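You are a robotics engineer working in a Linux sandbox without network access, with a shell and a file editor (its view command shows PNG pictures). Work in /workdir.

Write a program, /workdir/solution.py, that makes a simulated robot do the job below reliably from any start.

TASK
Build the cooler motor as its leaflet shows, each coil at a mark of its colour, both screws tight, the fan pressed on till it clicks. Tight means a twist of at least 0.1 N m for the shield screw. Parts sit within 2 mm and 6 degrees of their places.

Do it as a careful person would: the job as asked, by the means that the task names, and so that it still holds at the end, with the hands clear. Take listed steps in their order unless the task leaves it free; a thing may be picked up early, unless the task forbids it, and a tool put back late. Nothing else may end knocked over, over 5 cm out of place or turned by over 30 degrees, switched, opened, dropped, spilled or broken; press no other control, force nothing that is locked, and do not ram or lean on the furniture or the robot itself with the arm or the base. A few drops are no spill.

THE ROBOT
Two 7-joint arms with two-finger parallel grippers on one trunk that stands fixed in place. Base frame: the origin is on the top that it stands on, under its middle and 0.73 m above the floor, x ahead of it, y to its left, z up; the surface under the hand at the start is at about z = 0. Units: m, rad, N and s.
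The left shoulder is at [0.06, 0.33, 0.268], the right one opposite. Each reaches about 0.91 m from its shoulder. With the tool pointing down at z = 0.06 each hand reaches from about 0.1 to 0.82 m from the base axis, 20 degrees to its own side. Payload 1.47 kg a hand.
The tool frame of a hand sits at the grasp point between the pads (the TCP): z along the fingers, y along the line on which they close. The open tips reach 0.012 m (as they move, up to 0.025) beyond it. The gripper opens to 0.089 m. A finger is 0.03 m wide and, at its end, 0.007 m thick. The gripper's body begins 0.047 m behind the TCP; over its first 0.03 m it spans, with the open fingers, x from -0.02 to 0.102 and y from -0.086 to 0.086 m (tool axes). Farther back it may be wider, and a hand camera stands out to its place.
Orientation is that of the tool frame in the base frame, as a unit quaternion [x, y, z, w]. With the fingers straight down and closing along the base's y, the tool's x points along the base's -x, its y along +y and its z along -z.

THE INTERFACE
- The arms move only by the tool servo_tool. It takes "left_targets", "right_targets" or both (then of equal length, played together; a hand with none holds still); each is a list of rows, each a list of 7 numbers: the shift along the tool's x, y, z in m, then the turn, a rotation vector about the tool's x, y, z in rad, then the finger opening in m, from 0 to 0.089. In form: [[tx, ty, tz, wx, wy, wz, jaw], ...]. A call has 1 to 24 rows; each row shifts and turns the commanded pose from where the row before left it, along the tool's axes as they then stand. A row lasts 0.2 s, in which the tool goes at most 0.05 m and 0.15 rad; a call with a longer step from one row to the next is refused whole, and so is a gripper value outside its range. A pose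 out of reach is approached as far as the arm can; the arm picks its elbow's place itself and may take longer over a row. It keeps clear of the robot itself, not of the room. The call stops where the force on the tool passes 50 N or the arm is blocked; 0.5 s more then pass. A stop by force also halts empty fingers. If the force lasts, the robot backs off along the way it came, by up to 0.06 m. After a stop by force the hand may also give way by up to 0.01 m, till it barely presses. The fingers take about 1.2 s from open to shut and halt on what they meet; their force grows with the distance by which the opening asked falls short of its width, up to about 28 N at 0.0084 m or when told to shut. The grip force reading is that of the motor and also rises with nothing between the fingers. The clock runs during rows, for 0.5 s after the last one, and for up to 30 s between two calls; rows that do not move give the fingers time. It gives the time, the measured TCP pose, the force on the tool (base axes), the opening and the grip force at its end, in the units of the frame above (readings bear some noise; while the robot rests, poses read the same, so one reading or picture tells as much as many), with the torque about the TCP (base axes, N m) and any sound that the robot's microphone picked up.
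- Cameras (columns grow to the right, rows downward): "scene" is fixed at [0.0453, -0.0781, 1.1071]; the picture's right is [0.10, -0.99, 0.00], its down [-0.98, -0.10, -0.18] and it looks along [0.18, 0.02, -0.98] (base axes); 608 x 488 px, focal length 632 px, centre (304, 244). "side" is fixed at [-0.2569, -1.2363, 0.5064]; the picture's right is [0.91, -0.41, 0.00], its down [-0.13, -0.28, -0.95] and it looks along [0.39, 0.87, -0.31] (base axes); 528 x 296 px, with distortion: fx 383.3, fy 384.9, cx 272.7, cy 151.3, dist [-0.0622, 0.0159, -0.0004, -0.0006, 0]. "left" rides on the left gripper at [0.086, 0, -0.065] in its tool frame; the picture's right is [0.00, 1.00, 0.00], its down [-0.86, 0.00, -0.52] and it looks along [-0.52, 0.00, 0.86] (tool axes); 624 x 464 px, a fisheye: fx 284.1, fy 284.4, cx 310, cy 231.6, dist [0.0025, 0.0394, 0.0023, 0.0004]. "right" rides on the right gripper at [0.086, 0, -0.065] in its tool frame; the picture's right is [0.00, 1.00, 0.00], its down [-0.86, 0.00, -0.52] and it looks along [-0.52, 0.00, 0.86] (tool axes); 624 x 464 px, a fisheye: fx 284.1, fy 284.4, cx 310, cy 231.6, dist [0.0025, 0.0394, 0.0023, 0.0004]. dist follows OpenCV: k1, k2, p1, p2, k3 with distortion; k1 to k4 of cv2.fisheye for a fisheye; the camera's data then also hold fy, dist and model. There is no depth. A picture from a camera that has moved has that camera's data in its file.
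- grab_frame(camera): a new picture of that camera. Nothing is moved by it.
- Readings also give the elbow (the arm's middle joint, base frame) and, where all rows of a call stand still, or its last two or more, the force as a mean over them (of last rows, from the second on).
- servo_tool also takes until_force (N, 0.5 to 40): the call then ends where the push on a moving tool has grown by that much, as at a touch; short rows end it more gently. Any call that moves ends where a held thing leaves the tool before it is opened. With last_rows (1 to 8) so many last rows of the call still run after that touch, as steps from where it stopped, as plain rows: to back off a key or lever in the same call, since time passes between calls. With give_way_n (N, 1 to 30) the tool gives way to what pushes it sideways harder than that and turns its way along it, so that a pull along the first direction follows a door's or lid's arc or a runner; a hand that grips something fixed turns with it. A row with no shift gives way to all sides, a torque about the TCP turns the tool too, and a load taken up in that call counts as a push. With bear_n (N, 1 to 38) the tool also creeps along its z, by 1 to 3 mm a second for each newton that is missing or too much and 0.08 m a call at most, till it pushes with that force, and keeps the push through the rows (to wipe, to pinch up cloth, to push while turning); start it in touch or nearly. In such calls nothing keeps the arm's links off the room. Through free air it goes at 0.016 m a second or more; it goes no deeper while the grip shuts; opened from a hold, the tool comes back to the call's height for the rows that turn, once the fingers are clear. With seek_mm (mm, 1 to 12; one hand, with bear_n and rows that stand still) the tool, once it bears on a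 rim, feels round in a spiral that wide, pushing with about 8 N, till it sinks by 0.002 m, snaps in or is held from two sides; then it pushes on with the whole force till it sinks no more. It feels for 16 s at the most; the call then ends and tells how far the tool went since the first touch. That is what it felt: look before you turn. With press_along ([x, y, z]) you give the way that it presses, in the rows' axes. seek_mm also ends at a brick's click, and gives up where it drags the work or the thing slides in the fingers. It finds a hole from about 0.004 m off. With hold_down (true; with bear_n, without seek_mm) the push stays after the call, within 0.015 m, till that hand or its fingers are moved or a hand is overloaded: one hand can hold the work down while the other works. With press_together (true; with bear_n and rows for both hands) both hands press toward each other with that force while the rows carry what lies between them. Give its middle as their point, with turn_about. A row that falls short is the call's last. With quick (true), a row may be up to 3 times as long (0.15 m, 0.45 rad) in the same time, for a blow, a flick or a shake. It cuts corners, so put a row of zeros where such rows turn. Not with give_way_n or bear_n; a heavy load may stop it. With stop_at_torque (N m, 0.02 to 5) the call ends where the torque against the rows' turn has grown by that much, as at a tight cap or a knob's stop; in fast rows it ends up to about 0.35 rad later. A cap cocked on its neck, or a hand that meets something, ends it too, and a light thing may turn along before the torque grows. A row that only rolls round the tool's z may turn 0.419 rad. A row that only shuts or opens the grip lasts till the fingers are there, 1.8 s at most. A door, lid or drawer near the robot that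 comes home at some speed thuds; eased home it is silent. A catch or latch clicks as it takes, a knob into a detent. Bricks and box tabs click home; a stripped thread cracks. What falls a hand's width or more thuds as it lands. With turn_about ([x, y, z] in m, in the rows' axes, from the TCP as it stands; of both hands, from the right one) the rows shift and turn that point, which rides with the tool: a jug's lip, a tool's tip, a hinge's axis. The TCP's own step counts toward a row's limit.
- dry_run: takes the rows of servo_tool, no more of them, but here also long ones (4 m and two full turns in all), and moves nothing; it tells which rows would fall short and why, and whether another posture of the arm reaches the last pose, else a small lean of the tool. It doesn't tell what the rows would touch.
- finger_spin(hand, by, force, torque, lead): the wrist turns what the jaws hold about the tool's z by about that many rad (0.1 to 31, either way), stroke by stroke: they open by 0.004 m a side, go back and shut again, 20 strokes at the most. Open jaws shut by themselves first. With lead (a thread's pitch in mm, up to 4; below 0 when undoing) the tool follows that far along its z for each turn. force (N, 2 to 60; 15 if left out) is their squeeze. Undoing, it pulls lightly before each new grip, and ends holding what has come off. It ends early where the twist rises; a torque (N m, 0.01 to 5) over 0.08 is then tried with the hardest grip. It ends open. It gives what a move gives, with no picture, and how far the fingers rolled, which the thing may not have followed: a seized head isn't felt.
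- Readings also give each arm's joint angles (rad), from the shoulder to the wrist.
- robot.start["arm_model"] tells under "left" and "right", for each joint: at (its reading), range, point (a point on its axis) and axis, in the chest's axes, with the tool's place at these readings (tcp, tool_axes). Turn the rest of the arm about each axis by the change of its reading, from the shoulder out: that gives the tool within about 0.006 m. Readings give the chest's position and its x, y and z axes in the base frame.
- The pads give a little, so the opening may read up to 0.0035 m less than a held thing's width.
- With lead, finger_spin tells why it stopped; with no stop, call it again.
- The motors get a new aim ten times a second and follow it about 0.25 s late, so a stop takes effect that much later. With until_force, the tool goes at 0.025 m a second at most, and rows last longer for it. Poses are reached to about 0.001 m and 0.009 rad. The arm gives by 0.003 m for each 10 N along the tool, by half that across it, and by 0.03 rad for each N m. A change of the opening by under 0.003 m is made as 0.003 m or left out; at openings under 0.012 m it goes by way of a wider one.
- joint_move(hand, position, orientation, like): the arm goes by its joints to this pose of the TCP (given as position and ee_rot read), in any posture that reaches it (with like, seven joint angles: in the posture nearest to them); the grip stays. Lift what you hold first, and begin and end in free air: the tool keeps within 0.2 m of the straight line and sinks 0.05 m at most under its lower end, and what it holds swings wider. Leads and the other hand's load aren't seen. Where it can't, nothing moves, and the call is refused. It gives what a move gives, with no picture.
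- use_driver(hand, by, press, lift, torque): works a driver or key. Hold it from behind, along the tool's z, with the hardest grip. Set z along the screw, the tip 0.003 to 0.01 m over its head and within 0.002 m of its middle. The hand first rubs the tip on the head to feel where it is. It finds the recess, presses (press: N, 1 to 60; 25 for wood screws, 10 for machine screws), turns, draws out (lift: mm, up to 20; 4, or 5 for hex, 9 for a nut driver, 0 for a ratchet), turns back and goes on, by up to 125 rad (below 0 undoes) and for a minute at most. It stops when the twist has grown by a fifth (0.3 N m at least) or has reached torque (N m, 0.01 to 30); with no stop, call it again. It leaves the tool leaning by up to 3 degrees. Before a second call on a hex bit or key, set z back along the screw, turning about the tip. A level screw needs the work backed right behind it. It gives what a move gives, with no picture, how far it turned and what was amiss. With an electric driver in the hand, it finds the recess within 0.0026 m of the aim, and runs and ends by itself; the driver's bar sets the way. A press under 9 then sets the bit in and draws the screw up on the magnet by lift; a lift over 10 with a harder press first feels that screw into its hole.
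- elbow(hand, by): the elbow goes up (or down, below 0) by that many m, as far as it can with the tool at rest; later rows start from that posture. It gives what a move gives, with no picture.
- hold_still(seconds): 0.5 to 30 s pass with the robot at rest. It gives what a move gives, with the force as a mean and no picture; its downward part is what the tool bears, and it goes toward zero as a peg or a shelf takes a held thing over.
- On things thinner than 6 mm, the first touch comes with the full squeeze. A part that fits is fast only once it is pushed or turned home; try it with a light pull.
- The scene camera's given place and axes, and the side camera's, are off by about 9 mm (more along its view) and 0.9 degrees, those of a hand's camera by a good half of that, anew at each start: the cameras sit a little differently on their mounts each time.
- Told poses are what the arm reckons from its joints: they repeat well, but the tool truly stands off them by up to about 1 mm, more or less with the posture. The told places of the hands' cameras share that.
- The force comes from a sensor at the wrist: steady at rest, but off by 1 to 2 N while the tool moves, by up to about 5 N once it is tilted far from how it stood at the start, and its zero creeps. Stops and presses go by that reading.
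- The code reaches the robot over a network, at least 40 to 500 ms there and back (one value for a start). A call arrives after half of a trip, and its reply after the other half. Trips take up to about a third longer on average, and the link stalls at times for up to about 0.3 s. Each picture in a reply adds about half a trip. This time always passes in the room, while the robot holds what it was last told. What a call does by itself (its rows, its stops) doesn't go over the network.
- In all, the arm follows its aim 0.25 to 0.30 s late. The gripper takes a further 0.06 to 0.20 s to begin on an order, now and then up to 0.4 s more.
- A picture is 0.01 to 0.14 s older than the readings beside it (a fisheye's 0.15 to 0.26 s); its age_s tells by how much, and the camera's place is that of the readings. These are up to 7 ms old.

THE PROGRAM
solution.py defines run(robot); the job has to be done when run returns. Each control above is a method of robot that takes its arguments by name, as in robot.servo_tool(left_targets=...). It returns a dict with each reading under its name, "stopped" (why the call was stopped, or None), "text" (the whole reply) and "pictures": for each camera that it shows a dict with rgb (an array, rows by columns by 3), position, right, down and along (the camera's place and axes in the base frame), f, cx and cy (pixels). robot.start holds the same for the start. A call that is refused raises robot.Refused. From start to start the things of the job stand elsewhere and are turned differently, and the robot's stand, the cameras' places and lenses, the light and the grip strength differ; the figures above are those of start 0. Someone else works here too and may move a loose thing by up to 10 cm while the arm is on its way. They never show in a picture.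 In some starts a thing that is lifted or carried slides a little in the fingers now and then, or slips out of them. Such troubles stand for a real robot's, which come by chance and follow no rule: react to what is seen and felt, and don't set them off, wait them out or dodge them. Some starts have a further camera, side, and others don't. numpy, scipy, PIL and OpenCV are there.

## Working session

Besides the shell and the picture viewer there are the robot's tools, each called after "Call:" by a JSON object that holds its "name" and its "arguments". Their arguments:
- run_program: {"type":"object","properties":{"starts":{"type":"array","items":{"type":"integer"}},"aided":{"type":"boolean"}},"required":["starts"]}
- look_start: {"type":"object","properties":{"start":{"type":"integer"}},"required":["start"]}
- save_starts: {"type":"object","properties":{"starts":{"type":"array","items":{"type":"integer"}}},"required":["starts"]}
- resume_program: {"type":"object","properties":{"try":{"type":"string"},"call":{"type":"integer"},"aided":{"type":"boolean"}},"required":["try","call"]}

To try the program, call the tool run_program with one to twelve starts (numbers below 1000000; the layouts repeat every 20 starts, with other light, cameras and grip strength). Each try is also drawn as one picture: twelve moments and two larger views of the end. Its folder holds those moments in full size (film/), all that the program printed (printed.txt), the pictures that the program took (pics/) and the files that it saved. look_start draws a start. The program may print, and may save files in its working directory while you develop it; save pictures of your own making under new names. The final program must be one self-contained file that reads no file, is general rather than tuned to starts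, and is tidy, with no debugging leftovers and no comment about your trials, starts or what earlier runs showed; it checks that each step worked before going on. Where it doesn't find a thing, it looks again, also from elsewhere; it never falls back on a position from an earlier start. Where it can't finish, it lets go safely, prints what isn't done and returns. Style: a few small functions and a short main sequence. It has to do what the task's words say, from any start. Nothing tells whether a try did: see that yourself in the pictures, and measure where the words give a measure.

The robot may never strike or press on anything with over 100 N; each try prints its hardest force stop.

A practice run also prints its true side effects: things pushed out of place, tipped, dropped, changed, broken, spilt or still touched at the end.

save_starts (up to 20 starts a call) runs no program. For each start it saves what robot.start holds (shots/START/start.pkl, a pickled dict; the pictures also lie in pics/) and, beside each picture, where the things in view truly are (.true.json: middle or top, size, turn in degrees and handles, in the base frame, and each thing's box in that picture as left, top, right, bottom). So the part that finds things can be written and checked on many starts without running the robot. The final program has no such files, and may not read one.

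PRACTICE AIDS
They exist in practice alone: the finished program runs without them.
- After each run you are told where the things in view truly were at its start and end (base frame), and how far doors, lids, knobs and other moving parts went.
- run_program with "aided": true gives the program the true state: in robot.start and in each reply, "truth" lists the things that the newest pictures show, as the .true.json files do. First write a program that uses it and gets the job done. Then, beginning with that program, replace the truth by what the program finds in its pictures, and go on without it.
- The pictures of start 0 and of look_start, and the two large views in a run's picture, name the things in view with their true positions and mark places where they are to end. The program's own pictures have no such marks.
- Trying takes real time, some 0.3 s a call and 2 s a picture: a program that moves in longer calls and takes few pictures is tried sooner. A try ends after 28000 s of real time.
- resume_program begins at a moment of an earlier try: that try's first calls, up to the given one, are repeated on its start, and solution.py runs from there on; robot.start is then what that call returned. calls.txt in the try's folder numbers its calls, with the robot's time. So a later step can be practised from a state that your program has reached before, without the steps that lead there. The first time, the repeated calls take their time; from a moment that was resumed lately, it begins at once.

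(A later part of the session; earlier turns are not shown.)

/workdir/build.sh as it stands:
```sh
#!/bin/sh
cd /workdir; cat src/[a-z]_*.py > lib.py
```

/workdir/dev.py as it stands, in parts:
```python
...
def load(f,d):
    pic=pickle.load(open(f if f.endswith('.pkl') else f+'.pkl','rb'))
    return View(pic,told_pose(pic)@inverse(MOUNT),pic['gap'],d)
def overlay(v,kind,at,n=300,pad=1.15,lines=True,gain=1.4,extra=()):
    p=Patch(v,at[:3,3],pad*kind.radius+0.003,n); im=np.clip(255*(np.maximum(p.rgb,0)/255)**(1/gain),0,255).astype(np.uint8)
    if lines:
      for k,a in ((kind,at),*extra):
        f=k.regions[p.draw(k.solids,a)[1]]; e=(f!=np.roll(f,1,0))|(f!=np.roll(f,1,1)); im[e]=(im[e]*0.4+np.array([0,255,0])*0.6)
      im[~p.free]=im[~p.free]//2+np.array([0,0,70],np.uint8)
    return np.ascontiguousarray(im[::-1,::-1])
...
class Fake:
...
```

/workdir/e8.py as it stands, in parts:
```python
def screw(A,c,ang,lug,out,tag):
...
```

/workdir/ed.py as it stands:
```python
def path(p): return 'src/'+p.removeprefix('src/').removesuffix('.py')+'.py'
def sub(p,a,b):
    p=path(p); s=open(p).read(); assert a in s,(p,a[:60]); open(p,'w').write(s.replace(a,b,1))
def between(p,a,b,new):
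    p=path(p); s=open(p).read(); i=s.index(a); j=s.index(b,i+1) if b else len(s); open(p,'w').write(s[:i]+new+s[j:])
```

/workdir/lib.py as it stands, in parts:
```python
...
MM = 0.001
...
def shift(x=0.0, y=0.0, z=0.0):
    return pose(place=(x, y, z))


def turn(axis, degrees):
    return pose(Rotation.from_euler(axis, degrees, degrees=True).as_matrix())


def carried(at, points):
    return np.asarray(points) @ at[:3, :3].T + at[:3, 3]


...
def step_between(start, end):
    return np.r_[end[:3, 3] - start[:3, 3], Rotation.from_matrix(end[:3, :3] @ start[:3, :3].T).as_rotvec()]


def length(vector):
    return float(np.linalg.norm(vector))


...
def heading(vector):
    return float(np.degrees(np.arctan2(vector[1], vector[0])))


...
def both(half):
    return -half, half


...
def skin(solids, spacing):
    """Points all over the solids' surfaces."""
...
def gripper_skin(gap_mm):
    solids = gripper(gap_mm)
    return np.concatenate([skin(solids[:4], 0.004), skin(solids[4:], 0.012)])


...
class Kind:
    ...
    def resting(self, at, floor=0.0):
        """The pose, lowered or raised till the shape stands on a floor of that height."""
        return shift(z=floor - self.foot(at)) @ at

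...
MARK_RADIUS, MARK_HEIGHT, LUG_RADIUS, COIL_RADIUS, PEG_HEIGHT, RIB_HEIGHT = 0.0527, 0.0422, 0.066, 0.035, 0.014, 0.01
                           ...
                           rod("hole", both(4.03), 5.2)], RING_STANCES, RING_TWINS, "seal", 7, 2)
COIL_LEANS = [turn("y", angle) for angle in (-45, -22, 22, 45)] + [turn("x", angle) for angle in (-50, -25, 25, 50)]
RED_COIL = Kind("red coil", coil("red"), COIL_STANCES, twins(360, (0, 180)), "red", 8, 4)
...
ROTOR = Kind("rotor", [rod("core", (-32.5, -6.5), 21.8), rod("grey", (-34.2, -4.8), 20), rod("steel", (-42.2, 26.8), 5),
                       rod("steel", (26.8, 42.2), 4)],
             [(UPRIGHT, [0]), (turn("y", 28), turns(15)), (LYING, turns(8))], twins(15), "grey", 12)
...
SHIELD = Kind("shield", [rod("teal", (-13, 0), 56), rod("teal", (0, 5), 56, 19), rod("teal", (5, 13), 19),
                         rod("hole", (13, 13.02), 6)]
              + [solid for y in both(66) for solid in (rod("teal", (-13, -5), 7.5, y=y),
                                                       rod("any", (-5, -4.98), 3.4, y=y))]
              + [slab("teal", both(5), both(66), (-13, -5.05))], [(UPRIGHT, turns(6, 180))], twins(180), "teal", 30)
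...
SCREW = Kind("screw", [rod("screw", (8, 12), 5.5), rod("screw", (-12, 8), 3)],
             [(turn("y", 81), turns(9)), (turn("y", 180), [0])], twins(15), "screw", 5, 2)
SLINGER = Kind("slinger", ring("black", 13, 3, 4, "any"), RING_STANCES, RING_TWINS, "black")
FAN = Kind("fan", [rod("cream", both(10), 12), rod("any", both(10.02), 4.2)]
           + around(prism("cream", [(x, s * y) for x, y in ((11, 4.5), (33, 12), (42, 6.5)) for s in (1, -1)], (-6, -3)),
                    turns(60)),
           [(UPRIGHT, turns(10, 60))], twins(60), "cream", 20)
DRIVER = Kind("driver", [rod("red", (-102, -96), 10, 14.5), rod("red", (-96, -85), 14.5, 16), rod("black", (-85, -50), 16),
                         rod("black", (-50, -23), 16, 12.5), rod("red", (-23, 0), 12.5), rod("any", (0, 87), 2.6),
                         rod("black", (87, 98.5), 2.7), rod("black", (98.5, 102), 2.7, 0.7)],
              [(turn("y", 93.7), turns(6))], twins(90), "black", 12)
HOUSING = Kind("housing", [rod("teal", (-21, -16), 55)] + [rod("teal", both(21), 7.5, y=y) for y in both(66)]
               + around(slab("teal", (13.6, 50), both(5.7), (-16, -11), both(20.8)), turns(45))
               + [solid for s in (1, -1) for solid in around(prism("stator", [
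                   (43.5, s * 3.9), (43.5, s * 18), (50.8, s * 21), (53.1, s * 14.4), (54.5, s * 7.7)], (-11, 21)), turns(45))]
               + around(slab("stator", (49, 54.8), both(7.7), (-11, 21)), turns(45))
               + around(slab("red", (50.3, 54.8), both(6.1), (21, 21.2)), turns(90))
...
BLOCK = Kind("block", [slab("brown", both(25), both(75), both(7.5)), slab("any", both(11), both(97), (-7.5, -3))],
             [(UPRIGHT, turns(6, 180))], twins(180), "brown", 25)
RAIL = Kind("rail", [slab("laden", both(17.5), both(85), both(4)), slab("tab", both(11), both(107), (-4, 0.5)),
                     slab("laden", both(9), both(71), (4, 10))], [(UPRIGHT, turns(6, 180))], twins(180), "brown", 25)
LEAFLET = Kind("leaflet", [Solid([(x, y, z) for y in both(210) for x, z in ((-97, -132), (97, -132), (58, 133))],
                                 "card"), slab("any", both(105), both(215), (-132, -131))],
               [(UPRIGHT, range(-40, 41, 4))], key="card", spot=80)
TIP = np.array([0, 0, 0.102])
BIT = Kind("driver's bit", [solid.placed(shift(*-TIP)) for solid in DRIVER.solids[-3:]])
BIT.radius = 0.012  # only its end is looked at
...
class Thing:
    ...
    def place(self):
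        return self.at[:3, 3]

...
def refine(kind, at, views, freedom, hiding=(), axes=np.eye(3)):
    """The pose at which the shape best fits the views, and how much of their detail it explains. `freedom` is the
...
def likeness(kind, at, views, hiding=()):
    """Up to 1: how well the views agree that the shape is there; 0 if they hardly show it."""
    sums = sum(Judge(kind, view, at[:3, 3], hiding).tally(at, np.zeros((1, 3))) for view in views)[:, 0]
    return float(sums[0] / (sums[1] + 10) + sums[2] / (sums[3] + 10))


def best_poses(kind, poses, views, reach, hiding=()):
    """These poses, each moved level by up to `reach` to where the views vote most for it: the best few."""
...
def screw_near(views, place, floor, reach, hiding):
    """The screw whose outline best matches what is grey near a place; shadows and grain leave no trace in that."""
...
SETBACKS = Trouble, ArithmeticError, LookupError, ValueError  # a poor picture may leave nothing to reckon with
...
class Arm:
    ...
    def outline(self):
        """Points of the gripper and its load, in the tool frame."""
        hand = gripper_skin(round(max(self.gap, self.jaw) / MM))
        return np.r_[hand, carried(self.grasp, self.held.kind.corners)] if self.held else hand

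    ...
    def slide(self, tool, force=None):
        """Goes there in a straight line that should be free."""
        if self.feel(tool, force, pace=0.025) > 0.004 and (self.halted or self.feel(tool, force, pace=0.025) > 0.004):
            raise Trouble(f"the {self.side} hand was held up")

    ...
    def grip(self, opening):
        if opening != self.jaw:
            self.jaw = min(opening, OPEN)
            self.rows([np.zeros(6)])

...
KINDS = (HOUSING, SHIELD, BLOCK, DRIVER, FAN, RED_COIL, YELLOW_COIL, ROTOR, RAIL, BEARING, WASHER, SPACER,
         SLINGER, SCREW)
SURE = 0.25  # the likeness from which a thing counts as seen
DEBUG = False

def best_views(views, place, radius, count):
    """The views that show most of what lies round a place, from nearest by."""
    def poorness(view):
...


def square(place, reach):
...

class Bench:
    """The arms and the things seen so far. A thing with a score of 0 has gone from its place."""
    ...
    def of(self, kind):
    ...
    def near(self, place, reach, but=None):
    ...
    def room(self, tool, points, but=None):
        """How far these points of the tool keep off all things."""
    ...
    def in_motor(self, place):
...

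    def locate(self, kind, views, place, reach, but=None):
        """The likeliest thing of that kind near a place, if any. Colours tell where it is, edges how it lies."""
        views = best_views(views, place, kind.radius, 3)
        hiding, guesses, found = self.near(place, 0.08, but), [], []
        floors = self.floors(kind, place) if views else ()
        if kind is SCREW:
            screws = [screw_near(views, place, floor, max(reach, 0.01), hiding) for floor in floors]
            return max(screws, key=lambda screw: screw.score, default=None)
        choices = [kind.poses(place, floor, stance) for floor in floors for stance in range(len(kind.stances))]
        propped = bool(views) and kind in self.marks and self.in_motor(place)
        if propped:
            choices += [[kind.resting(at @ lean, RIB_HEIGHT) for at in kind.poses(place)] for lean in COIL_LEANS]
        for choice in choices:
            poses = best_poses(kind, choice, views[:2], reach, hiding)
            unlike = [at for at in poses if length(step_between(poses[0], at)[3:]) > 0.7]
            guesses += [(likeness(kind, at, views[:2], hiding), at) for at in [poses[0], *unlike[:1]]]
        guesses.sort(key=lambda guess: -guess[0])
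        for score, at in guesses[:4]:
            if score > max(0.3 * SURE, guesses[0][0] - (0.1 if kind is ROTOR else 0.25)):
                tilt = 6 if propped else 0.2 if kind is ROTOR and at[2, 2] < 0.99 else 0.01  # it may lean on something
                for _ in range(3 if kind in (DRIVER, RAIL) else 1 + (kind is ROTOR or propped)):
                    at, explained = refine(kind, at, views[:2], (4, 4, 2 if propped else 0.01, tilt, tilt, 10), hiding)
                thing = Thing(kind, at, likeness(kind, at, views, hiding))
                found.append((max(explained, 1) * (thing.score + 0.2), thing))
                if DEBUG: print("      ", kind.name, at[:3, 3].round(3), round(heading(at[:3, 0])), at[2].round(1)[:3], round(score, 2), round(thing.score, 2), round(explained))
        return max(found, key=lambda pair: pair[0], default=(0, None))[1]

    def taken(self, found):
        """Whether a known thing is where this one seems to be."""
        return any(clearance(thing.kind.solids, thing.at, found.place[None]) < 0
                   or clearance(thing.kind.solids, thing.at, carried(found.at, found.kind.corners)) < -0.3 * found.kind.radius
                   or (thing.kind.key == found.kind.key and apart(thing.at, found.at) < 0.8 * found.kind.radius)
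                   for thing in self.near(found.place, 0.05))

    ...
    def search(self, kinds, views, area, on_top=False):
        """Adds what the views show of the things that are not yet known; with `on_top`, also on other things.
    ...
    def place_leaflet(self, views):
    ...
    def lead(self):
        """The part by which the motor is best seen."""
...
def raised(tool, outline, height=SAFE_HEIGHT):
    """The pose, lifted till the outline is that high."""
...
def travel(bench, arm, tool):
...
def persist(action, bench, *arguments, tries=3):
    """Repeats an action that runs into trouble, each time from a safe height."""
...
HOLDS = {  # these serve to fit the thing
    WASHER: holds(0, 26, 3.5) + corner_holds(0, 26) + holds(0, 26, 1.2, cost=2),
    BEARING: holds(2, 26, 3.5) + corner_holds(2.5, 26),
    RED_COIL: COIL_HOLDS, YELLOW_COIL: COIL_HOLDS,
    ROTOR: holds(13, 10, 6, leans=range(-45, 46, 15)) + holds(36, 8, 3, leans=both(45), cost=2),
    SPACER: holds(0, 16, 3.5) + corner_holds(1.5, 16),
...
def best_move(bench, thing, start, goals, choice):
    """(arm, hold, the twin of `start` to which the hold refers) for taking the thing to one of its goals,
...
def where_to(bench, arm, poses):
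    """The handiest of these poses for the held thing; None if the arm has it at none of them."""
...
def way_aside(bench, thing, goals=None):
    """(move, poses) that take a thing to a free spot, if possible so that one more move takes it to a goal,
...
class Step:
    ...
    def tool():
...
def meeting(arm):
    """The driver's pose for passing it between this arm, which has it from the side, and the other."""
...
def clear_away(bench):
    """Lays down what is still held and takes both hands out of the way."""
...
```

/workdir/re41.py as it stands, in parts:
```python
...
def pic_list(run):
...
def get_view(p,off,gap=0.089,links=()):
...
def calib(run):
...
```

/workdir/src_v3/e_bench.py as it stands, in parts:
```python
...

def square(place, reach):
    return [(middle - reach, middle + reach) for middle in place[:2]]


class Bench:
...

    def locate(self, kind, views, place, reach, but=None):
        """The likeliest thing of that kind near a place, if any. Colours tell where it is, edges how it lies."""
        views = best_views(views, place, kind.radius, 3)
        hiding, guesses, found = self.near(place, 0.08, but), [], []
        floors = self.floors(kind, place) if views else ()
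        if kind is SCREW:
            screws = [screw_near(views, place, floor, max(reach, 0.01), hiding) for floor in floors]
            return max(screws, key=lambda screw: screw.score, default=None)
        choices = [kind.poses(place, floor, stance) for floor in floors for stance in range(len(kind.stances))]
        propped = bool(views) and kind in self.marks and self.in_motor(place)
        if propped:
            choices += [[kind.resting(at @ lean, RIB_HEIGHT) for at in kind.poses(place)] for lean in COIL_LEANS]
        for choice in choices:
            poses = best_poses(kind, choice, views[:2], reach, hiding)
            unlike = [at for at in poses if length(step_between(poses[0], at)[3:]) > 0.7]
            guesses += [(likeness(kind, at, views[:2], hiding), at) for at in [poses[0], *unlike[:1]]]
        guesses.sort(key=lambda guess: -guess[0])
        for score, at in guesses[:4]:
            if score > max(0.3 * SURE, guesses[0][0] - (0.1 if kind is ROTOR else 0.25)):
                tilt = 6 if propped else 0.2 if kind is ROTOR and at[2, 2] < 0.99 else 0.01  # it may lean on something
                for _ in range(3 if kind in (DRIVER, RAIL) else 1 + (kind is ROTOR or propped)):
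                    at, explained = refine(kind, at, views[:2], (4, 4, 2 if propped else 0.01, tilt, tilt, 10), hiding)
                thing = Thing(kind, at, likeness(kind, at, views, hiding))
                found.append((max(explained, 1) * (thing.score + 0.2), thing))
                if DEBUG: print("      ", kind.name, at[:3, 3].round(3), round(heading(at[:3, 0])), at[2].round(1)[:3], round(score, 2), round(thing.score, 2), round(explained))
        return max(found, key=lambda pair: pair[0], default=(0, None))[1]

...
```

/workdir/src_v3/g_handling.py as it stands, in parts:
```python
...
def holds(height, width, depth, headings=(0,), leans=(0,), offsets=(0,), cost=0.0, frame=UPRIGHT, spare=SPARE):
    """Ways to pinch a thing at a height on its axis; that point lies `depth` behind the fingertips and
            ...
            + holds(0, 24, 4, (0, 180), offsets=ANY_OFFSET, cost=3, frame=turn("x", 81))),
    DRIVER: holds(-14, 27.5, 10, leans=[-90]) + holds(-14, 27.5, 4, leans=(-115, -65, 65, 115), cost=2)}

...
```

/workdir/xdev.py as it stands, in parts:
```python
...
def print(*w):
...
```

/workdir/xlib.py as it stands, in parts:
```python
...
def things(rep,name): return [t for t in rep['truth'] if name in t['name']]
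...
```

```bash
cd /workdir; python - <<'EOF'
from ed import *
between('src/e_bench.py', '    def locate(self', '    def taken(self', '''    def locate(self, kind, views, place, reach, but=None, leans=()):
        """The likeliest thing of that kind near a place, if any. Colours tell where it is, edges how it lies.
        `leans` are further tilts to try, each with the height of the thing's lowest point."""
        views = best_views(views, place, kind.radius, 3)
        hiding, guesses, found = self.near(place, 0.08, but), [], []
        if not views:
            return None
        floors = self.floors(kind, place)
        if kind is SCREW:
            return max((screw_near(views, place, floor, max(reach, 0.01), hiding) for floor in floors), key=lambda screw: screw.score)
        leans = COIL_LEANS if kind in self.marks and self.in_motor(place) else leans
        choices = [kind.poses(place, floor, stance) for floor in floors for stance in range(len(kind.stances))]
        for choice in choices + [[kind.resting(at @ lean, floor) for at in kind.poses(place)] for lean, floor in leans]:
            poses = best_poses(kind, choice, views[:2], reach, hiding)
            unlike = [at for at in poses if length(step_between(poses[0], at)[3:]) > 0.7]
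            guesses += [(likeness(kind, at, views[:2], hiding), at) for at in [poses[0], *unlike[:1]]]
        guesses.sort(key=lambda guess: -guess[0])
        for score, at in guesses[:4]:
            if score > max(0.3 * SURE, guesses[0][0] - (0.1 if kind is ROTOR else 0.25)):
                tilt = 6 if leans else 0.2 if kind is ROTOR and at[2, 2] < 0.99 else 0.01  # it may lean on something
                for _ in range(3 if kind in (DRIVER, RAIL) else 1 + (kind is ROTOR or bool(leans))):
                    at, explained = refine(kind, at, views[:2], (4, 4, 2 if leans else 0.01, tilt, tilt, 10), hiding)
                thing = Thing(kind, at, likeness(kind, at, views, hiding))
                found.append((max(explained, 1) * (thing.score + 0.2), thing))
                if DEBUG: print("      ", kind.name, at[:3, 3].round(3), round(heading(at[:3, 0])), at[2].round(2)[:3], round(score, 2), round(thing.score, 2), round(explained))
        thing = max(found, key=lambda pair: pair[0], default=(0, None))[1]
        if kind is DRIVER and thing and not leans and self.room(thing.at, DRIVER_SKIN, but) < -0.002:
            return self.locate(kind, views, thing.place, 0.03, but, DRIVER_LEANS)
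        return thing

''')
sub('src/b_things.py', '''COIL_LEANS = [turn("y", angle) for angle in (-45, -22, 22, 45)] + [turn("x", angle) for angle in (-50, -25, 25, 50)]''',
 '''COIL_LEANS = [(turn(axis, angle), RIB_HEIGHT) for axis, most in (("y", 45), ("x", 50)) for angle in (*both(most), *both(most // 2))]''')
sub('src/b_things.py', '''TIP = np.array([0, 0, 0.102])
''', '''TIP, DRIVER_SKIN = np.array([0, 0, 0.102]), skin(DRIVER.solids, 0.008)
DRIVER_LEANS = [(turn("y", angle), floor) for angle, floor in ((7, 0), (-3, 0.012), (-10, 0), (-18, 0), (-27, 0), (-38, 0))]
''')
EOF
grep -n "^def both" -A3 src/a_geometry.py; ./build.sh
cat > t120.py <<'EOF'
from re41 import *
import lib,sys
lib.note=lambda *a:None
run='046_start143'; offs=calib(run); B=Bench(Fake(143))
def vs(a,b): return [get_view(p,offs['left' if p.endswith('left') else 'right']) for p in pic_list(run) if a<=int(os.path.basename(p).split('_')[0])<=b]
H=Thing(HOUSING,offs['H'],1.0,True); B.things=[H]; B.area=(-0.02,H.place[0]+.3),(H.place[1]-.56,H.place[1]+.56)
V=vs(1,95); print(len(V)); B.place_leaflet(V); B.search([RAIL,BLOCK,FAN,SLINGER,DRIVER],V,B.area)
print([(t.kind.name,t.place.round(3),round(t.score,2)) for t in B.things])
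home=B.of(DRIVER)[0].at; B.things.remove(B.of(DRIVER)[0])
B.things+= [Thing(SHIELD,shift(z=.034)@H.at,1.,True),Thing(ROTOR,shift(z=.028)@H.at,1.,True)]
pickle.dump(([(t.kind.name,t.at,t.score,t.fitted) for t in B.things],home,B.wall),open('b143.pkl','wb'))
EOF
time python t120.py 2>&1 | tail -5 | cut -c1-900
```

```text
115:def both(half):
116-    return -half, half
117-
118-
30
[('housing', array([0.304, 0.059, 0.021]), 1.0), ('leaflet', array([0.557, 0.043, 0.132]), 0.68), ('rail', array([ 0.189, -0.185,  0.004]), 0.67), ('block', array([ 0.393, -0.18 ,  0.008]), 0.8), ('fan', array([0.473, 0.381, 0.01 ]), 0.7), ('slinger', array([ 0.094, -0.102,  0.003]), 0.61), ('driver', array([ 0.28 , -0.226,  0.013]), 0.51)]
real	4m20.702s
user	6m29.251s
sys	0m16.415s
```

```bash
cd /workdir; cat > t121.py <<'EOF'
from re41 import *
import lib,sys
lib.note=lambda *a:None
KK={k.name:k for k in (*KINDS,LEAFLET)}
run='046_start143'; offs=calib(run)
def vs(a,b): return [get_view(p,offs['left' if p.endswith('left') else 'right']) for p in pic_list(run) if a<=int(os.path.basename(p).split('_')[0])<=b]
def bench():
    B=Bench(Fake(143)); things,home,B.wall=pickle.load(open('b143.pkl','rb')); B.things=[Thing(KK[k],*r) for k,*r in things]; B.home=home
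    H=B.things[0]; B.area=(-0.02,H.place[0]+.3),(H.place[1]-.56,H.place[1]+.56); return B
if __name__=='__main__':
    lib.DEBUG=True; ims=[]
    for a,b in ((852,858),(866,872),(964,967)):
        B=bench(); V=vs(a,b); t=time.time(); B.search([DRIVER],V,square(np.array([.2,-.17,0]),.2),on_top=True); print(a,b,len(V),round(time.time()-t),[(d.place.round(4),d.at[:3,2].round(3),round(d.score,2)) for d in B.of(DRIVER)])
        for d in B.of(DRIVER):
            ims+=[overlay(v,DRIVER,d.at,300) for v in best_views(V,d.place,.1,2)]; pickle.dump(d.at,open(f'd143_{a}.pkl','wb'))
    cv2.imwrite('v/a.jpg',np.hstack(ims)[...,::-1])
EOF
OMP_NUM_THREADS=1 python t121.py 2>&1 | tail -50 | cut -c1-200
```

```text
       driver [ 0.084 -0.171  0.013] 9 [-1.    0.   -0.06] 0.56 0.56 489
       driver [ 0.195 -0.152  0.013] -167 [-1.   -0.   -0.06] 0.53 0.49 -446
       driver [ 0.093 -0.181  0.015] -62 [-0.71  0.66 -0.27] 0.56 0.25 -30
       driver [ 0.096 -0.194  0.032] -68 [-0.17  0.98  0.12] 0.49 0.03 -571
       driver [ 0.092 -0.181  0.021] -60 [-0.83  0.52 -0.22] 0.41 0.23 92
       driver [ 0.091 -0.18   0.021] -31 [-0.96  0.18 -0.21] 0.38 0.24 230
       driver [ 0.188 -0.145  0.013] -161 [-1.   -0.   -0.06] 0.6 0.58 763
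       driver [ 0.189 -0.146  0.016] 91 [-0.97  0.24  0.06] 0.64 0.7 1107
       driver [ 0.191 -0.152  0.017] -64 [-0.89 -0.44  0.1 ] 0.6 0.49 -655
       driver [ 0.189 -0.145  0.016] -43 [-0.99 -0.1   0.06] 0.57 0.69 1228
       driver [ 0.189 -0.147  0.017] -64 [-0.83 -0.55  0.09] 0.48 0.6 339
852 858 4 50 [(array([ 0.1887, -0.1455,  0.0159]), array([0.959, 0.277, 0.063]), 0.69)]
       driver [ 0.19  -0.15   0.013] -168 [-1.    0.   -0.06] 0.63 0.6 633
       driver [ 0.19  -0.148  0.016] -68 [-0.59 -0.8   0.05] 0.66 0.46 -442
       driver [ 0.191 -0.149  0.02 ] -69 [-0.3  -0.95  0.1 ] 0.58 0.42 -344
       driver [ 0.191 -0.148  0.023] -55 [-0.96 -0.26  0.1 ] 0.51 0.65 1281
       driver [ 0.19  -0.147  0.02 ] -66 [-0.96 -0.29  0.05] 0.45 0.65 1438
866 872 4 20 [(array([ 0.1903, -0.1475,  0.0201]), array([0.963, 0.267, 0.047]), 0.65)]
       driver [ 0.19  -0.148  0.013] -166 [-1.    0.   -0.06] 0.61 0.68 896
       driver [ 0.087 -0.18   0.013] 20 [-1.    0.   -0.06] 0.61 0.6 247
       driver [ 0.189 -0.146  0.022] 22 [-0.99  0.01  0.1 ] 0.71 0.76 1201
       driver [ 0.192 -0.145  0.018] 107 [-0.66  0.75 -0.06] 0.64 0.61 -38
       driver [ 0.189 -0.145  0.024] 87 [-0.95  0.3   0.11] 0.62 0.74 790
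       driver [ 0.189 -0.14   0.039] 91 [-0.79  0.57  0.23] 0.54 0.68 181
964 967 1 11 [(array([ 0.1888, -0.1455,  0.0224]), array([0.953, 0.285, 0.1  ]), 0.76)]
```

```bash
cd /workdir; python - <<'EOF'
from ed import *
sub('src/e_bench.py', '''        leans = COIL_LEANS if kind in self.marks and self.in_motor(place) else leans
        choices = [kind.poses(place, floor, stance) for floor in floors for stance in range(len(kind.stances))]
        for choice in choices + [[kind.resting(at @ lean, floor) for at in kind.poses(place)] for lean, floor in leans]:
''', '''        fallen_in = kind in self.marks and self.in_motor(place)
        choices = [kind.poses(place, floor, stance) for floor in floors for stance in range(len(kind.stances))]
        choices += [[kind.resting(at @ lean, floor) for at in kind.poses(place)]
                    for lean, floor in (COIL_LEANS if fallen_in else leans)]
        for choice in choices:
''')
sub('src/e_bench.py', 'tilt = 6 if leans else', 'tilt = 6 if fallen_in else')
sub('src/e_bench.py', '(kind is ROTOR or bool(leans))', '(kind is ROTOR or fallen_in)')
sub('src/e_bench.py', '2 if leans else 0.01', '2 if fallen_in else 0.01')
sub('src/e_bench.py', '''            return max((screw_near(views, place, floor, max(reach, 0.01), hiding) for floor in floors), key=lambda screw: screw.score)''',
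'''            screws = [screw_near(views, place, floor, max(reach, 0.01), hiding) for floor in floors]
            return max(screws, key=lambda screw: screw.score)''')
sub('src/e_bench.py', 'thing.place, 0.03, but, DRIVER_LEANS', 'thing.place, 0.02, but, DRIVER_LEANS')
sub('src/b_things.py', '''DRIVER_LEANS = [(turn("y", angle), floor) for angle, floor in ((7, 0), (-3, 0.012), (-10, 0), (-18, 0), (-27, 0), (-38, 0))]''',
'''DRIVER_LEANS = [(turn("y", angle), 0) for angle in (9, 4, -4, -7, -11, -16, -22, -29, -37)] + [(turn("y", -3.7), 0.012)]''')
sub('src/g_handling.py', '''    DRIVER: holds(-14, 27.5, 10, leans=[-90]) + holds(-14, 27.5, 4, leans=(-115, -65, 65, 115), cost=2)}''',
'''    DRIVER: [hold for height, width, cost in ((-14, 27.5, 0), (-60, 32, 1), (-42, 32, 1.5), (-80, 32, 2), (25, 5.2, 4))
             for hold in holds(height, width, min(width, 9), leans=both(90), cost=cost, spare=0.014)
             + holds(height, width, 3, leans=(-120, -90, -60, 60, 90, 120), cost=cost + 2, spare=0.008)]}''')
EOF
grep -n "SPARE *=\|SPARE,\|, SPARE" src/[a-d]*.py | head -3; ./build.sh; OMP_NUM_THREADS=1 python t121.py 2>&1 | tail -50 | cut -c1-200
```

```text
src/d_arm.py:5:OPEN, SPARE, LONGEST_STRETCH = 0.089, 0.007, 0.635
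       driver [ 0.084 -0.171  0.013] 9 [-1.    0.   -0.06] 0.56 0.56 489
       driver [ 0.195 -0.152  0.013] -167 [-1.   -0.   -0.06] 0.53 0.49 -446
       driver [ 0.087 -0.182  0.013] 19 [-1.    0.   -0.06] 0.56 0.52 31
       driver [ 0.084 -0.172  0.016] -169 [-1.    0.    0.01] 0.54 0.56 532
       driver [ 0.086 -0.174  0.021] -167 [-1.    0.    0.06] 0.52 0.54 600
       driver [ 0.086 -0.177  0.027] -165 [-0.99  0.    0.13] 0.47 0.48 555
852 858 4 26 [(array([ 0.0855, -0.1743,  0.0209]), array([-0.974, -0.219,  0.058]), 0.54)]
       driver [ 0.19  -0.15   0.013] -168 [-1.    0.   -0.06] 0.63 0.6 633
       driver [ 0.19  -0.147  0.016] 16 [-1.   -0.    0.01] 0.64 0.69 1230
       driver [ 0.189 -0.146  0.013] -163 [-1.   -0.   -0.06] 0.63 0.63 930
       driver [ 0.19  -0.148  0.021] 15 [-1.   -0.    0.06] 0.62 0.65 1387
       driver [ 0.192 -0.149  0.027] 14 [-0.99 -0.    0.13] 0.57 0.58 1234
866 872 4 20 [(array([ 0.1904, -0.1476,  0.0209]), array([0.963, 0.264, 0.058]), 0.65)]
       driver [ 0.19  -0.148  0.013] -166 [-1.    0.   -0.06] 0.61 0.68 896
       driver [ 0.087 -0.18   0.013] 20 [-1.    0.   -0.06] 0.61 0.6 247
       driver [ 0.189 -0.144  0.027] 17 [-0.99  0.    0.13] 0.69 0.72 888
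       driver [ 0.19  -0.147  0.016] 15 [-1.    0.    0.01] 0.69 0.73 817
       driver [ 0.19  -0.146  0.021] 16 [-1.    0.    0.06] 0.68 0.71 889
       driver [ 0.189 -0.142  0.035] 19 [-0.98  0.    0.21] 0.65 0.68 734
964 967 1 12 [(array([ 0.1889, -0.1443,  0.0267]), array([0.947, 0.294, 0.127]), 0.72)]
```

```bash
cd /workdir; python - <<'EOF'
from ed import *
between('src/e_bench.py', '    def locate(self', '    def taken(self', '''    def locate(self, kind, views, place, reach, but=None):
        """The likeliest thing of that kind near a place, if any. A coil in the motor and the driver may lean on others."""
        def leaning(leans):
            return [[kind.resting(at @ lean, floor) for at in kind.poses(place)] for lean, floor in leans]

        views, hiding = best_views(views, place, kind.radius, 3), self.near(place, 0.08, but)
        floors = self.floors(kind, place) if views else ()
        if kind is SCREW:
            screws = [screw_near(views, place, floor, max(reach, 0.01), hiding) for floor in floors]
            return max(screws, key=lambda screw: screw.score, default=None)
        choices = [kind.poses(place, floor, stance) for floor in floors for stance in range(len(kind.stances))]
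        fallen_in = bool(views) and kind in self.marks and self.in_motor(place)
        found = candidates(kind, choices + leaning(COIL_LEANS if fallen_in else ()), views, reach, hiding, fallen_in)
        if kind is DRIVER and any(self.room(thing.at, DRIVER_SKIN, but) < -0.002 for _, thing in found):
            found += [(weight, thing) for weight, thing in candidates(kind, leaning(DRIVER_LEANS), views, reach, hiding, most=7)
                      if self.room(thing.at, DRIVER_SKIN, but) < 0.004]
        return max(found, key=lambda pair: pair[0], default=(0, None))[1]

''')
sub('src/e_bench.py', '''def square(place, reach):''', '''def candidates(kind, choices, views, reach, hiding, askew=False, most=4):
    """(weight, thing) for the best poses out of these lists. Colours tell where a thing is, edges how it lies."""
    guesses, found = [], []
    for choice in choices:
        poses = best_poses(kind, choice, views[:2], reach, hiding)
        unlike = [at for at in poses if length(step_between(poses[0], at)[3:]) > 0.7]
        guesses += [(likeness(kind, at, views[:2], hiding), at) for at in [poses[0], *unlike[:1]]]
    guesses.sort(key=lambda guess: -guess[0])
    for score, at in guesses[:most]:
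        if score > max(0.3 * SURE, guesses[0][0] - (0.1 if kind is ROTOR else 0.25)):
            tilt = 6 if askew else 0.2 if kind is ROTOR and at[2, 2] < 0.99 else 0.01  # it may lean on something
            for _ in range(3 if kind in (DRIVER, RAIL) else 1 + (kind is ROTOR or askew)):
                at, explained = refine(kind, at, views[:2], (4, 4, 2 if askew else 0.01, tilt, tilt, 10), hiding)
            thing = Thing(kind, at, likeness(kind, at, views, hiding))
            found.append((max(explained, 1) * (thing.score + 0.2), thing))
            if DEBUG: print("      ", kind.name, at[:3, 3].round(3), round(heading(at[:3, 2 * (kind is DRIVER)])), at[2].round(2)[:3], round(score, 2), round(thing.score, 2), round(explained))
    return found


def square(place, reach):''')
EOF
./build.sh; OMP_NUM_THREADS=1 python t121.py 2>&1 | tail -50 | cut -c1-200
```

```text
       driver [ 0.084 -0.171  0.013] -171 [-1.    0.   -0.06] 0.56 0.56 489
       driver [ 0.195 -0.152  0.013] 13 [-1.   -0.   -0.06] 0.53 0.49 -446
       driver [ 0.19  -0.146  0.016] 17 [-1.   -0.    0.01] 0.62 0.67 1001
       driver [ 0.193 -0.15   0.027] 14 [-0.99 -0.    0.13] 0.61 0.65 1301
       driver [ 0.193 -0.15   0.021] 13 [-1.   -0.    0.06] 0.59 0.6 125
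       driver [ 0.192 -0.154  0.035] 12 [-0.98  0.    0.21] 0.59 0.55 1787
       driver [ 0.084 -0.172  0.016] -169 [-1.    0.    0.01] 0.54 0.56 564
       driver [ 0.085 -0.174  0.021] -167 [-1.    0.    0.06] 0.53 0.53 570
       driver [ 0.087 -0.172  0.016] -172 [-0.99  0.   -0.13] 0.48 0.46 385
852 858 4 44 [(array([ 0.193 , -0.1501,  0.0267]), array([0.963, 0.239, 0.127]), 0.65)]
       driver [ 0.19  -0.15   0.013] 12 [-1.    0.   -0.06] 0.63 0.6 633
       driver [ 0.19  -0.148  0.016] 14 [-1.   -0.    0.01] 0.62 0.67 784
       driver [ 0.19  -0.146  0.021] 16 [-1.   -0.    0.06] 0.6 0.63 469
       driver [ 0.19  -0.143  0.027] 18 [-0.99 -0.    0.13] 0.56 0.52 326
       driver [ 0.187 -0.147  0.016] 18 [-0.99 -0.   -0.13] 0.47 0.43 199
       driver [ 0.187 -0.136  0.035] 23 [-0.98  0.    0.21] 0.45 0.38 -206
       driver [ 0.184 -0.135  0.044] 24 [-0.95  0.    0.31] 0.38 0.24 -90
       driver [ 0.087 -0.179  0.016] -156 [-0.99 -0.   -0.13] 0.37 0.23 -54
866 872 4 38 [(array([ 0.1904, -0.148 ,  0.0164]), array([0.969, 0.248, 0.006]), 0.67)]
       driver [ 0.19  -0.148  0.013] 14 [-1.    0.   -0.06] 0.61 0.68 896
       driver [ 0.087 -0.18   0.013] -160 [-1.    0.   -0.06] 0.61 0.6 247
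       driver [ 0.189 -0.144  0.027] 17 [-0.99  0.    0.13] 0.69 0.72 934
       driver [ 0.189 -0.146  0.021] 16 [-1.    0.    0.06] 0.66 0.72 968
       driver [ 0.189 -0.142  0.035] 19 [-0.98  0.    0.21] 0.66 0.68 733
       driver [ 0.19  -0.147  0.016] 15 [-1.    0.    0.01] 0.66 0.74 789
       driver [ 0.189 -0.139  0.044] 21 [-0.95  0.    0.31] 0.63 0.65 254
       driver [ 0.085 -0.179  0.016] -161 [-1.    0.    0.01] 0.59 0.58 442
       driver [ 0.086 -0.173  0.016] -164 [-0.99 -0.   -0.13] 0.58 0.58 -52
964 967 1 20 [(array([ 0.1891, -0.1459,  0.0209]), array([0.959, 0.276, 0.058]), 0.72)]
```

```bash
cd /workdir; cat > t122.py <<'EOF'
from t121 import *
def plan(B,d):
    goals={g:[meeting(g)] for g in B.arms}; t=time.time()
    m=best_move(B,d,d.at,goals,HOLDS[DRIVER]); w=m or way_aside(B,d,goals) or way_aside(B,d)
    if w and not m:
        (arm,hold,twin),poses=w; tool=twin@hold.tool
        return f"aside {arm.side} c={hold.cost:.1f} z={carried(hold.tool,(0,0,0))[2]*1e3:.0f} w={hold.width} tz={tool[:3,2].round(1)} room={B.room(tool,gripper_skin(round(hold.opening/MM)),d):.4f} to {poses[0][:3,3].round(2)} {time.time()-t:.0f}s"
    return ('direct' if m else 'NONE')+f' {time.time()-t:.0f}s'
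if sys.argv[1]=='real':
  for a in (852,866,964):
    B=bench(); d=Thing(DRIVER,pickle.load(open(f'd143_{a}.pkl','rb')),.6); B.things.append(d); print(plan(B,d),flush=True)
else:
  rng=np.random.default_rng(int(sys.argv[1])); n=0
  while n<int(sys.argv[2]):
    B=bench(); p=np.array([rng.uniform(.12,.48),rng.uniform(-.25,.2),0]); ang=rng.uniform(0,360)
    flat=DRIVER.resting(shift(*p)@turn('z',ang)@DRIVER.stances[0][0])
    r=B.room(flat,DRIVER_SKIN)
    if r>0.012: continue
    opts=[DRIVER.resting(flat@turn('y',a)) for a in np.arange(-40,10,1.)]; opts=[o for o in opts if B.room(o,DRIVER_SKIN)>-0.0005]
    if not opts: continue
    at=min(opts,key=lambda o:carried(o,(0,0,-.035))[2]); n+=1
    d=Thing(DRIVER,at,.6); B.things.append(d); print(p[:2].round(2),round(ang),'tilt',at[2,2].round(2),plan(B,d),flush=True)
EOF
export OMP_NUM_THREADS=1; (timeout 200 python t122.py real > o1.txt 2>&1; timeout 150 python t122.py 2 20 >> o1.txt 2>&1) & timeout 240 python t122.py 1 25 > o2.txt 2>&1; wait; cat o1.txt o2.txt | cut -c1-170
```

```text
aside right c=4.5 z=-3 w=0.0275 tz=[-0.4 -0.1 -0.9] room=0.0028 to [ 0.24 -0.03  0.01] 2s
aside right c=5.5 z=-49 w=0.032 tz=[-0.5 -0.1 -0.9] room=0.0126 to [ 0.24 -0.03  0.01] 2s
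aside right c=5.5 z=-49 w=0.032 tz=[-0.4 -0.1 -0.9] room=0.0132 to [ 0.24 -0.03  0.01] 2s
[ 0.21 -0.12] 293 tilt 0.06 aside left c=3.5 z=-60 w=0.032 tz=[ 0.  -0.1 -1. ] room=0.0059 to [ 0.24 -0.03  0.01] 2s
[ 0.19 -0.23] 99 tilt 0.2 aside right c=8.5 z=36 w=0.005200000000000001 tz=[ 0.1 -0.3 -0.9] room=0.0163 to [ 0.24 -0.03  0.01] 2s
[0.36 0.  ] 54 tilt -0.06 aside left c=4.5 z=-80 w=0.032 tz=[-0.  -0.1 -1. ] room=0.0162 to [ 0.24 -0.03  0.01] 2s
[0.35 0.19] 246 tilt 0.25 direct 0s
[ 0.26 -0.17] 125 tilt -0.06 direct 0s
[0.3  0.15] 279 tilt 0.33 direct 0s
[0.23 0.17] 170 tilt -0.06 direct 0s
[ 0.37 -0.2 ] 38 tilt 0.13 aside left c=3.5 z=-60 w=0.032 tz=[ 0.1  0.1 -1. ] room=0.0134 to [ 0.24 -0.03  0.01] 2s
[ 0.42 -0.03] 249 tilt 0.25 direct 0s
[ 0.24 -0.01] 78 tilt 0.3 direct 0s
[ 0.16 -0.23] 253 tilt -0.17 aside right c=5.5 z=-71 w=0.032 tz=[-0.1 -0.3 -0.9] room=0.0081 to [ 0.24 -0.03  0.01] 2s
[0.28 0.15] 301 tilt 0.31 aside right c=4.5 z=-3 w=0.0275 tz=[-0.1  0.2 -1. ] room=0.0097 to [ 0.24 -0.03  0.01] 2s
[ 0.4  -0.07] 71 tilt -0.2 direct 0s
[ 0.18 -0.17] 217 tilt 0.16 direct 0s
[ 0.16 -0.24] 300 tilt -0.06 aside right c=5.5 z=-71 w=0.032 tz=[ 0.2 -0.4 -0.9] room=0.0116 to [ 0.24 -0.03  0.01] 2s
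[ 0.16 -0.05] 176 tilt -0.06 aside left c=3.5 z=-60 w=0.032 tz=[ 0.1 -0.  -1. ] room=0.0037 to [ 0.24 -0.03  0.01] 2s
[0.39 0.01] 222 tilt -0.15 aside left c=3.5 z=-60 w=0.032 tz=[ 0.1  0.1 -1. ] room=0.0057 to [ 0.24 -0.03  0.01] 2s
[0.23 0.17] 282 tilt -0.06 direct 0s
[ 0.12 -0.12] 4 tilt -0.03 aside right c=4.5 z=-3 w=0.0275 tz=[-0.5 -0.  -0.9] room=0.0052 to [ 0.24 -0.03  0.01] 2s
[ 0.14 -0.07] 132 tilt -0.17 aside left c=3.5 z=-60 w=0.032 tz=[ 0.1 -0.1 -1. ] room=0.0086 to [ 0.24 -0.03  0.01] 1s
[0.3  0.18] 52 tilt -0.06 direct 0s
[ 0.28 -0.19] 145 tilt 0.3 direct 0s
[ 0.19 -0.13] 270 tilt 0.14 direct 0s
[ 0.22 -0.18] 349 tilt -0.2 direct 0s
[ 0.31 -0.2 ] 224 tilt -0.15 direct 0s
[ 0.33 -0.13] 302 tilt 0.02 direct 0s
[ 0.19 -0.21] 308 tilt 0.13 aside right c=5.5 z=-71 w=0.032 tz=[ 0.4 -0.5 -0.8] room=0.0025 to [ 0.24 -0.03  0.01] 2s
[ 0.22 -0.25] 232 tilt -0.06 aside left c=4.5 z=-80 w=0.032 tz=[ 0.   0.1 -1. ] room=0.0233 to [ 0.24 -0.03  0.01] 1s
[ 0.18 -0.08] 114 tilt -0.19 direct 0s
[ 0.12 -0.13] 152 tilt -0.17 aside right c=5.5 z=-71 w=0.032 tz=[-0.3  0.2 -0.9] room=0.0081 to [ 0.24 -0.03  0.01] 2s
[0.38 0.04] 155 tilt 0.43 direct 0s
[0.43 0.03] 292 tilt -0.06 direct 0s
[ 0.24 -0.01] 71 tilt 0.33 direct 0s
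[ 0.48 -0.14] 92 tilt 0.07 aside right c=3.5 z=-60 w=0.032 tz=[-0.   0.1 -1. ] room=0.0046 to [ 0.24 -0.03  0.01] 2s
[0.33 0.13] 262 tilt 0.36 aside left c=3.5 z=-60 w=0.032 tz=[-0.1 -0.4 -0.9] room=0.0300 to [ 0.24 -0.03  0.01] 2s
[ 0.16 -0.16] 102 tilt -0.17 aside right c=5.5 z=-49 w=0.032 tz=[ 0.1 -0.6 -0.8] room=0.0041 to [ 0.24 -0.03  0.01] 3s
[ 0.23 -0.11] 208 tilt 0.01 direct 0s
[ 0.37 -0.02] 28 tilt -0.06 aside right c=4.5 z=-80 w=0.032 tz=[-0.1 -0.  -1. ] room=0.0083 to [ 0.24 -0.03  0.01] 3s
[ 0.4  -0.01] 54 tilt -0.06 direct 0s
[ 0.42 -0.19] 264 tilt -0.22 aside left c=3.5 z=-60 w=0.032 tz=[ 0.   0.2 -1. ] room=0.0119 to [ 0.24 -0.03  0.01] 2s
[ 0.19 -0.07] 83 tilt -0.19 direct 0s
[ 0.42 -0.07] 351 tilt 0.31 direct 0s
[ 0.23 -0.07] 339 tilt -0.06 aside left c=3.5 z=-60 w=0.032 tz=[-0.1  0.  -1. ] room=0.0037 to [ 0.24 -0.03  0.01] 3s
[ 0.26 -0.02] 6 tilt -0.06 direct 0s
[ 0.39 -0.05] 75 tilt -0.19 direct 0s
```

```bash
cd /workdir; cat > x_exp4.py <<'EOF'


LOG = open("log.txt", "w")
def note(*w): print(*w, file=LOG, flush=True)

def run(robot):
    bench = Bench(robot)
    persist(survey, bench)
    H, R, K = bench.lead.place * (1, 1, 0), bench.of(RAIL)[0].place * (1, 1, 0), bench.of(BLOCK)[0].place * (1, 1, 0)
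    first = H[1] > 0
    drops = ([(K + (0.055, 0.055, 0), 5), (H + (0.078, -0.02, 0), 85), (K + (-0.045, -0.05, 0), 10)] if first else
             [(H + (0.06, -0.075, 0), 130), (R + (0.012, 0.085, 0), 15), (K + (0.0, 0.0, 0), 70)])
    for place, angle in drops:
        try:
            goal = shift(*place + (0, 0, 0.062)) @ turn("z", angle) @ turn("y", 90)
            arm = persist(fetch, bench, DRIVER, dict.fromkeys(bench.arms, [goal]), tries=4)
            at = where_to(bench, arm, [goal])
            travel(bench, arm, raised(at @ inverse(arm.grasp), arm.outline()))
            arm.slide(at @ inverse(arm.grasp), force=5)
            thing = arm.held
            arm.held = None
            arm.grip(0.06)
            thing.score = 0.0
            t = robot.hold_still(seconds=1)["t"]
            print("DROPPED", place.round(3), angle, t); note("DROPPED", place.round(3), angle, t)
            persist(return_driver, bench, tries=6)
            print("RETURNED", robot.hold_still(seconds=0.5)["t"])
        except (Missing, *SETBACKS) as error:
            print("FAILED", repr(error))
            break
    clear_away(bench)
EOF
./build.sh; sed 's/^DEBUG = False/DEBUG = False/' lib.py | cat - x_exp4.py > solution.py; python -c "import solution"; rm -f log.txt
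```

```text
(no output)
```

Call:
{"name": "run_program", "arguments": {"starts": [143,140]}}

```text
start 143: the program crashed; ended at 358 s after 108 calls; force stops 0; side effects: cm driver is still touched; picture: runs/047_start143/film.png
truly, at the start (base frame, m): blued spring washer middle [0.19, -0.122, 0.015], turned -90.0 degrees; sealed motor bearing middle [0.19, -0.177, 0.018], turned -90.0 degrees; red pole coil middle [0.088, 0.084, 0.02], turned -121.0 degrees; yellow pole coil middle [0.216, 0.12, 0.02], turned 21.0 degrees; red pole coil middle [0.137, 0.233, 0.02], turned 73.0 degrees; yellow pole coil middle [0.241, 0.186, 0.02], turned 11.0 degrees; red pole coil middle [0.234, 0.249, 0.02], turned 37.0 degrees; yellow pole coil middle [0.337, 0.377, 0.02], turned -42.0 degrees; red pole coil middle [0.159, 0.482, 0.02], turned 109.0 degrees; yellow pole coil middle [0.338, 0.48, 0.02], turned -16.0 degrees; cage rotor middle [0.185, 0.028, 0.042], turned -71.0 degrees; brass rotor spacer middle [0.095, -0.035, 0.005], turned -166.0 degrees; sealed motor bearing middle [0.19, -0.233, 0.018], turned -90.0 degrees; upper motor shield middle [0.356, 0.228, 0.013], turned 93.0 degrees; black water slinger middle [0.093, -0.103, 0.003], turned 15.0 degrees; shield screw middle [0.352, -0.121, 0.004], turned -46.0 degrees
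truly, at the end (base frame, m): blued spring washer middle [0.19, -0.122, 0.015], turned -90.0 degrees; sealed motor bearing middle [0.19, -0.177, 0.018], turned -90.0 degrees; red pole coil middle [0.088, 0.084, 0.02], turned -121.0 degrees; yellow pole coil middle [0.216, 0.12, 0.02], turned 21.0 degrees; red pole coil middle [0.137, 0.233, 0.02], turned 73.0 degrees; yellow pole coil middle [0.241, 0.186, 0.02], turned 11.0 degrees; red pole coil middle [0.234, 0.249, 0.02], turned 37.0 degrees; yellow pole coil middle [0.337, 0.377, 0.02], turned -42.0 degrees; red pole coil middle [0.159, 0.482, 0.02], turned 109.0 degrees; yellow pole coil middle [0.338, 0.48, 0.02], turned -16.0 degrees; cage rotor middle [0.185, 0.028, 0.042], turned -71.0 degrees; brass rotor spacer middle [0.095, -0.035, 0.005], turned -166.0 degrees; sealed motor bearing middle [0.19, -0.233, 0.018], turned -90.0 degrees; upper motor shield middle [0.356, 0.228, 0.013], turned 93.0 degrees; black water slinger middle [0.093, -0.103, 0.003], turned 15.0 degrees; shield screw middle [0.353, -0.121, 0.004], turned 12.0 degrees
DROPPED [ 0.448 -0.125  0.   ] 5 234.5
something is in the way of the driver; trying again
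there is no spot for the driver; trying again
there is no spot for the driver; trying again
there is no spot for the driver; trying again
there is no spot for the driver; trying again
there is no spot for the driver
FAILED Trouble('there is no spot for the driver')
Traceback (most recent call last):
  File "solution.py", line 2218, in run
    clear_away(bench)
    ~~~~~~~~~~^^^^^^^
  File "solution.py", line 2171, in clear_away
    set_aside(bench, arm)
    ~~~~~~~~~^^^^^^^^^^^^
  File "solution.py", line 1609, in set_aside
    raise Trouble(f"there is no spot for the {arm.held.kind.name}")
<run_path>.Trouble: there is no spot for the driver

start 140: the program ran to its end; ended at 846 s after 314 calls; force stops 0; side effects: none; picture: runs/047_start140/film.png
truly, at the start (base frame, m): blued spring washer middle [0.24, -0.272, 0.015], turned -90.0 degrees; sealed motor bearing middle [0.24, -0.327, 0.018], turned -90.0 degrees; red pole coil middle [0.259, 0.05, 0.02], turned -99.0 degrees; yellow pole coil middle [0.316, 0.023, 0.02], turned -43.0 degrees; red pole coil middle [0.092, 0.008, 0.02], turned -97.0 degrees; yellow pole coil middle [0.289, 0.103, 0.02], turned -35.0 degrees; red pole coil middle [0.155, 0.179, 0.02], turned -37.0 degrees; yellow pole coil middle [0.308, 0.202, 0.02], turned -12.0 degrees; red pole coil middle [0.163, 0.232, 0.02], turned 83.0 degrees; yellow pole coil middle [0.224, 0.175, 0.02], turned -178.0 degrees; cage rotor middle [0.527, -0.387, 0.042], turned -80.0 degrees; brass rotor spacer middle [0.171, -0.457, 0.005], turned -79.0 degrees; sealed motor bearing middle [0.24, -0.383, 0.018], turned -90.0 degrees; upper motor shield middle [0.435, 0.075, 0.013], turned -10.0 degrees; black water slinger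 middle [0.483, -0.156, 0.003], turned -38.0 degrees; shield screw middle [0.334, -0.278, 0.004], turned 94.0 degrees
truly, at the end (base frame, m): blued spring washer middle [0.24, -0.272, 0.015], turned -90.0 degrees; sealed motor bearing middle [0.24, -0.327, 0.018], turned -90.0 degrees; red pole coil middle [0.259, 0.05, 0.02], turned -99.0 degrees; yellow pole coil middle [0.316, 0.023, 0.02], turned -43.0 degrees; red pole coil middle [0.092, 0.008, 0.02], turned -97.0 degrees; yellow pole coil middle [0.289, 0.103, 0.02], turned -35.0 degrees; red pole coil middle [0.155, 0.179, 0.02], turned -37.0 degrees; yellow pole coil middle [0.308, 0.202, 0.02], turned -12.0 degrees; red pole coil middle [0.163, 0.232, 0.02], turned 83.0 degrees; yellow pole coil middle [0.224, 0.175, 0.02], turned -178.0 degrees; cage rotor middle [0.527, -0.387, 0.042], turned -80.0 degrees; brass rotor spacer middle [0.171, -0.457, 0.005], turned -79.0 degrees; sealed motor bearing middle [0.24, -0.383, 0.018], turned -90.0 degrees; upper motor shield middle [0.435, 0.075, 0.013], turned -10.0 degrees; black water slinger middle [0.484, -0.135, 0.003], turned -39.0 degrees; shield screw middle [0.334, -0.278, 0.004], turned 94.0 degrees
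the driver slipped out; trying again
DROPPED [ 0.416 -0.165  0.   ] 130 278.3
no driver is to be seen
FAILED Missing()
```

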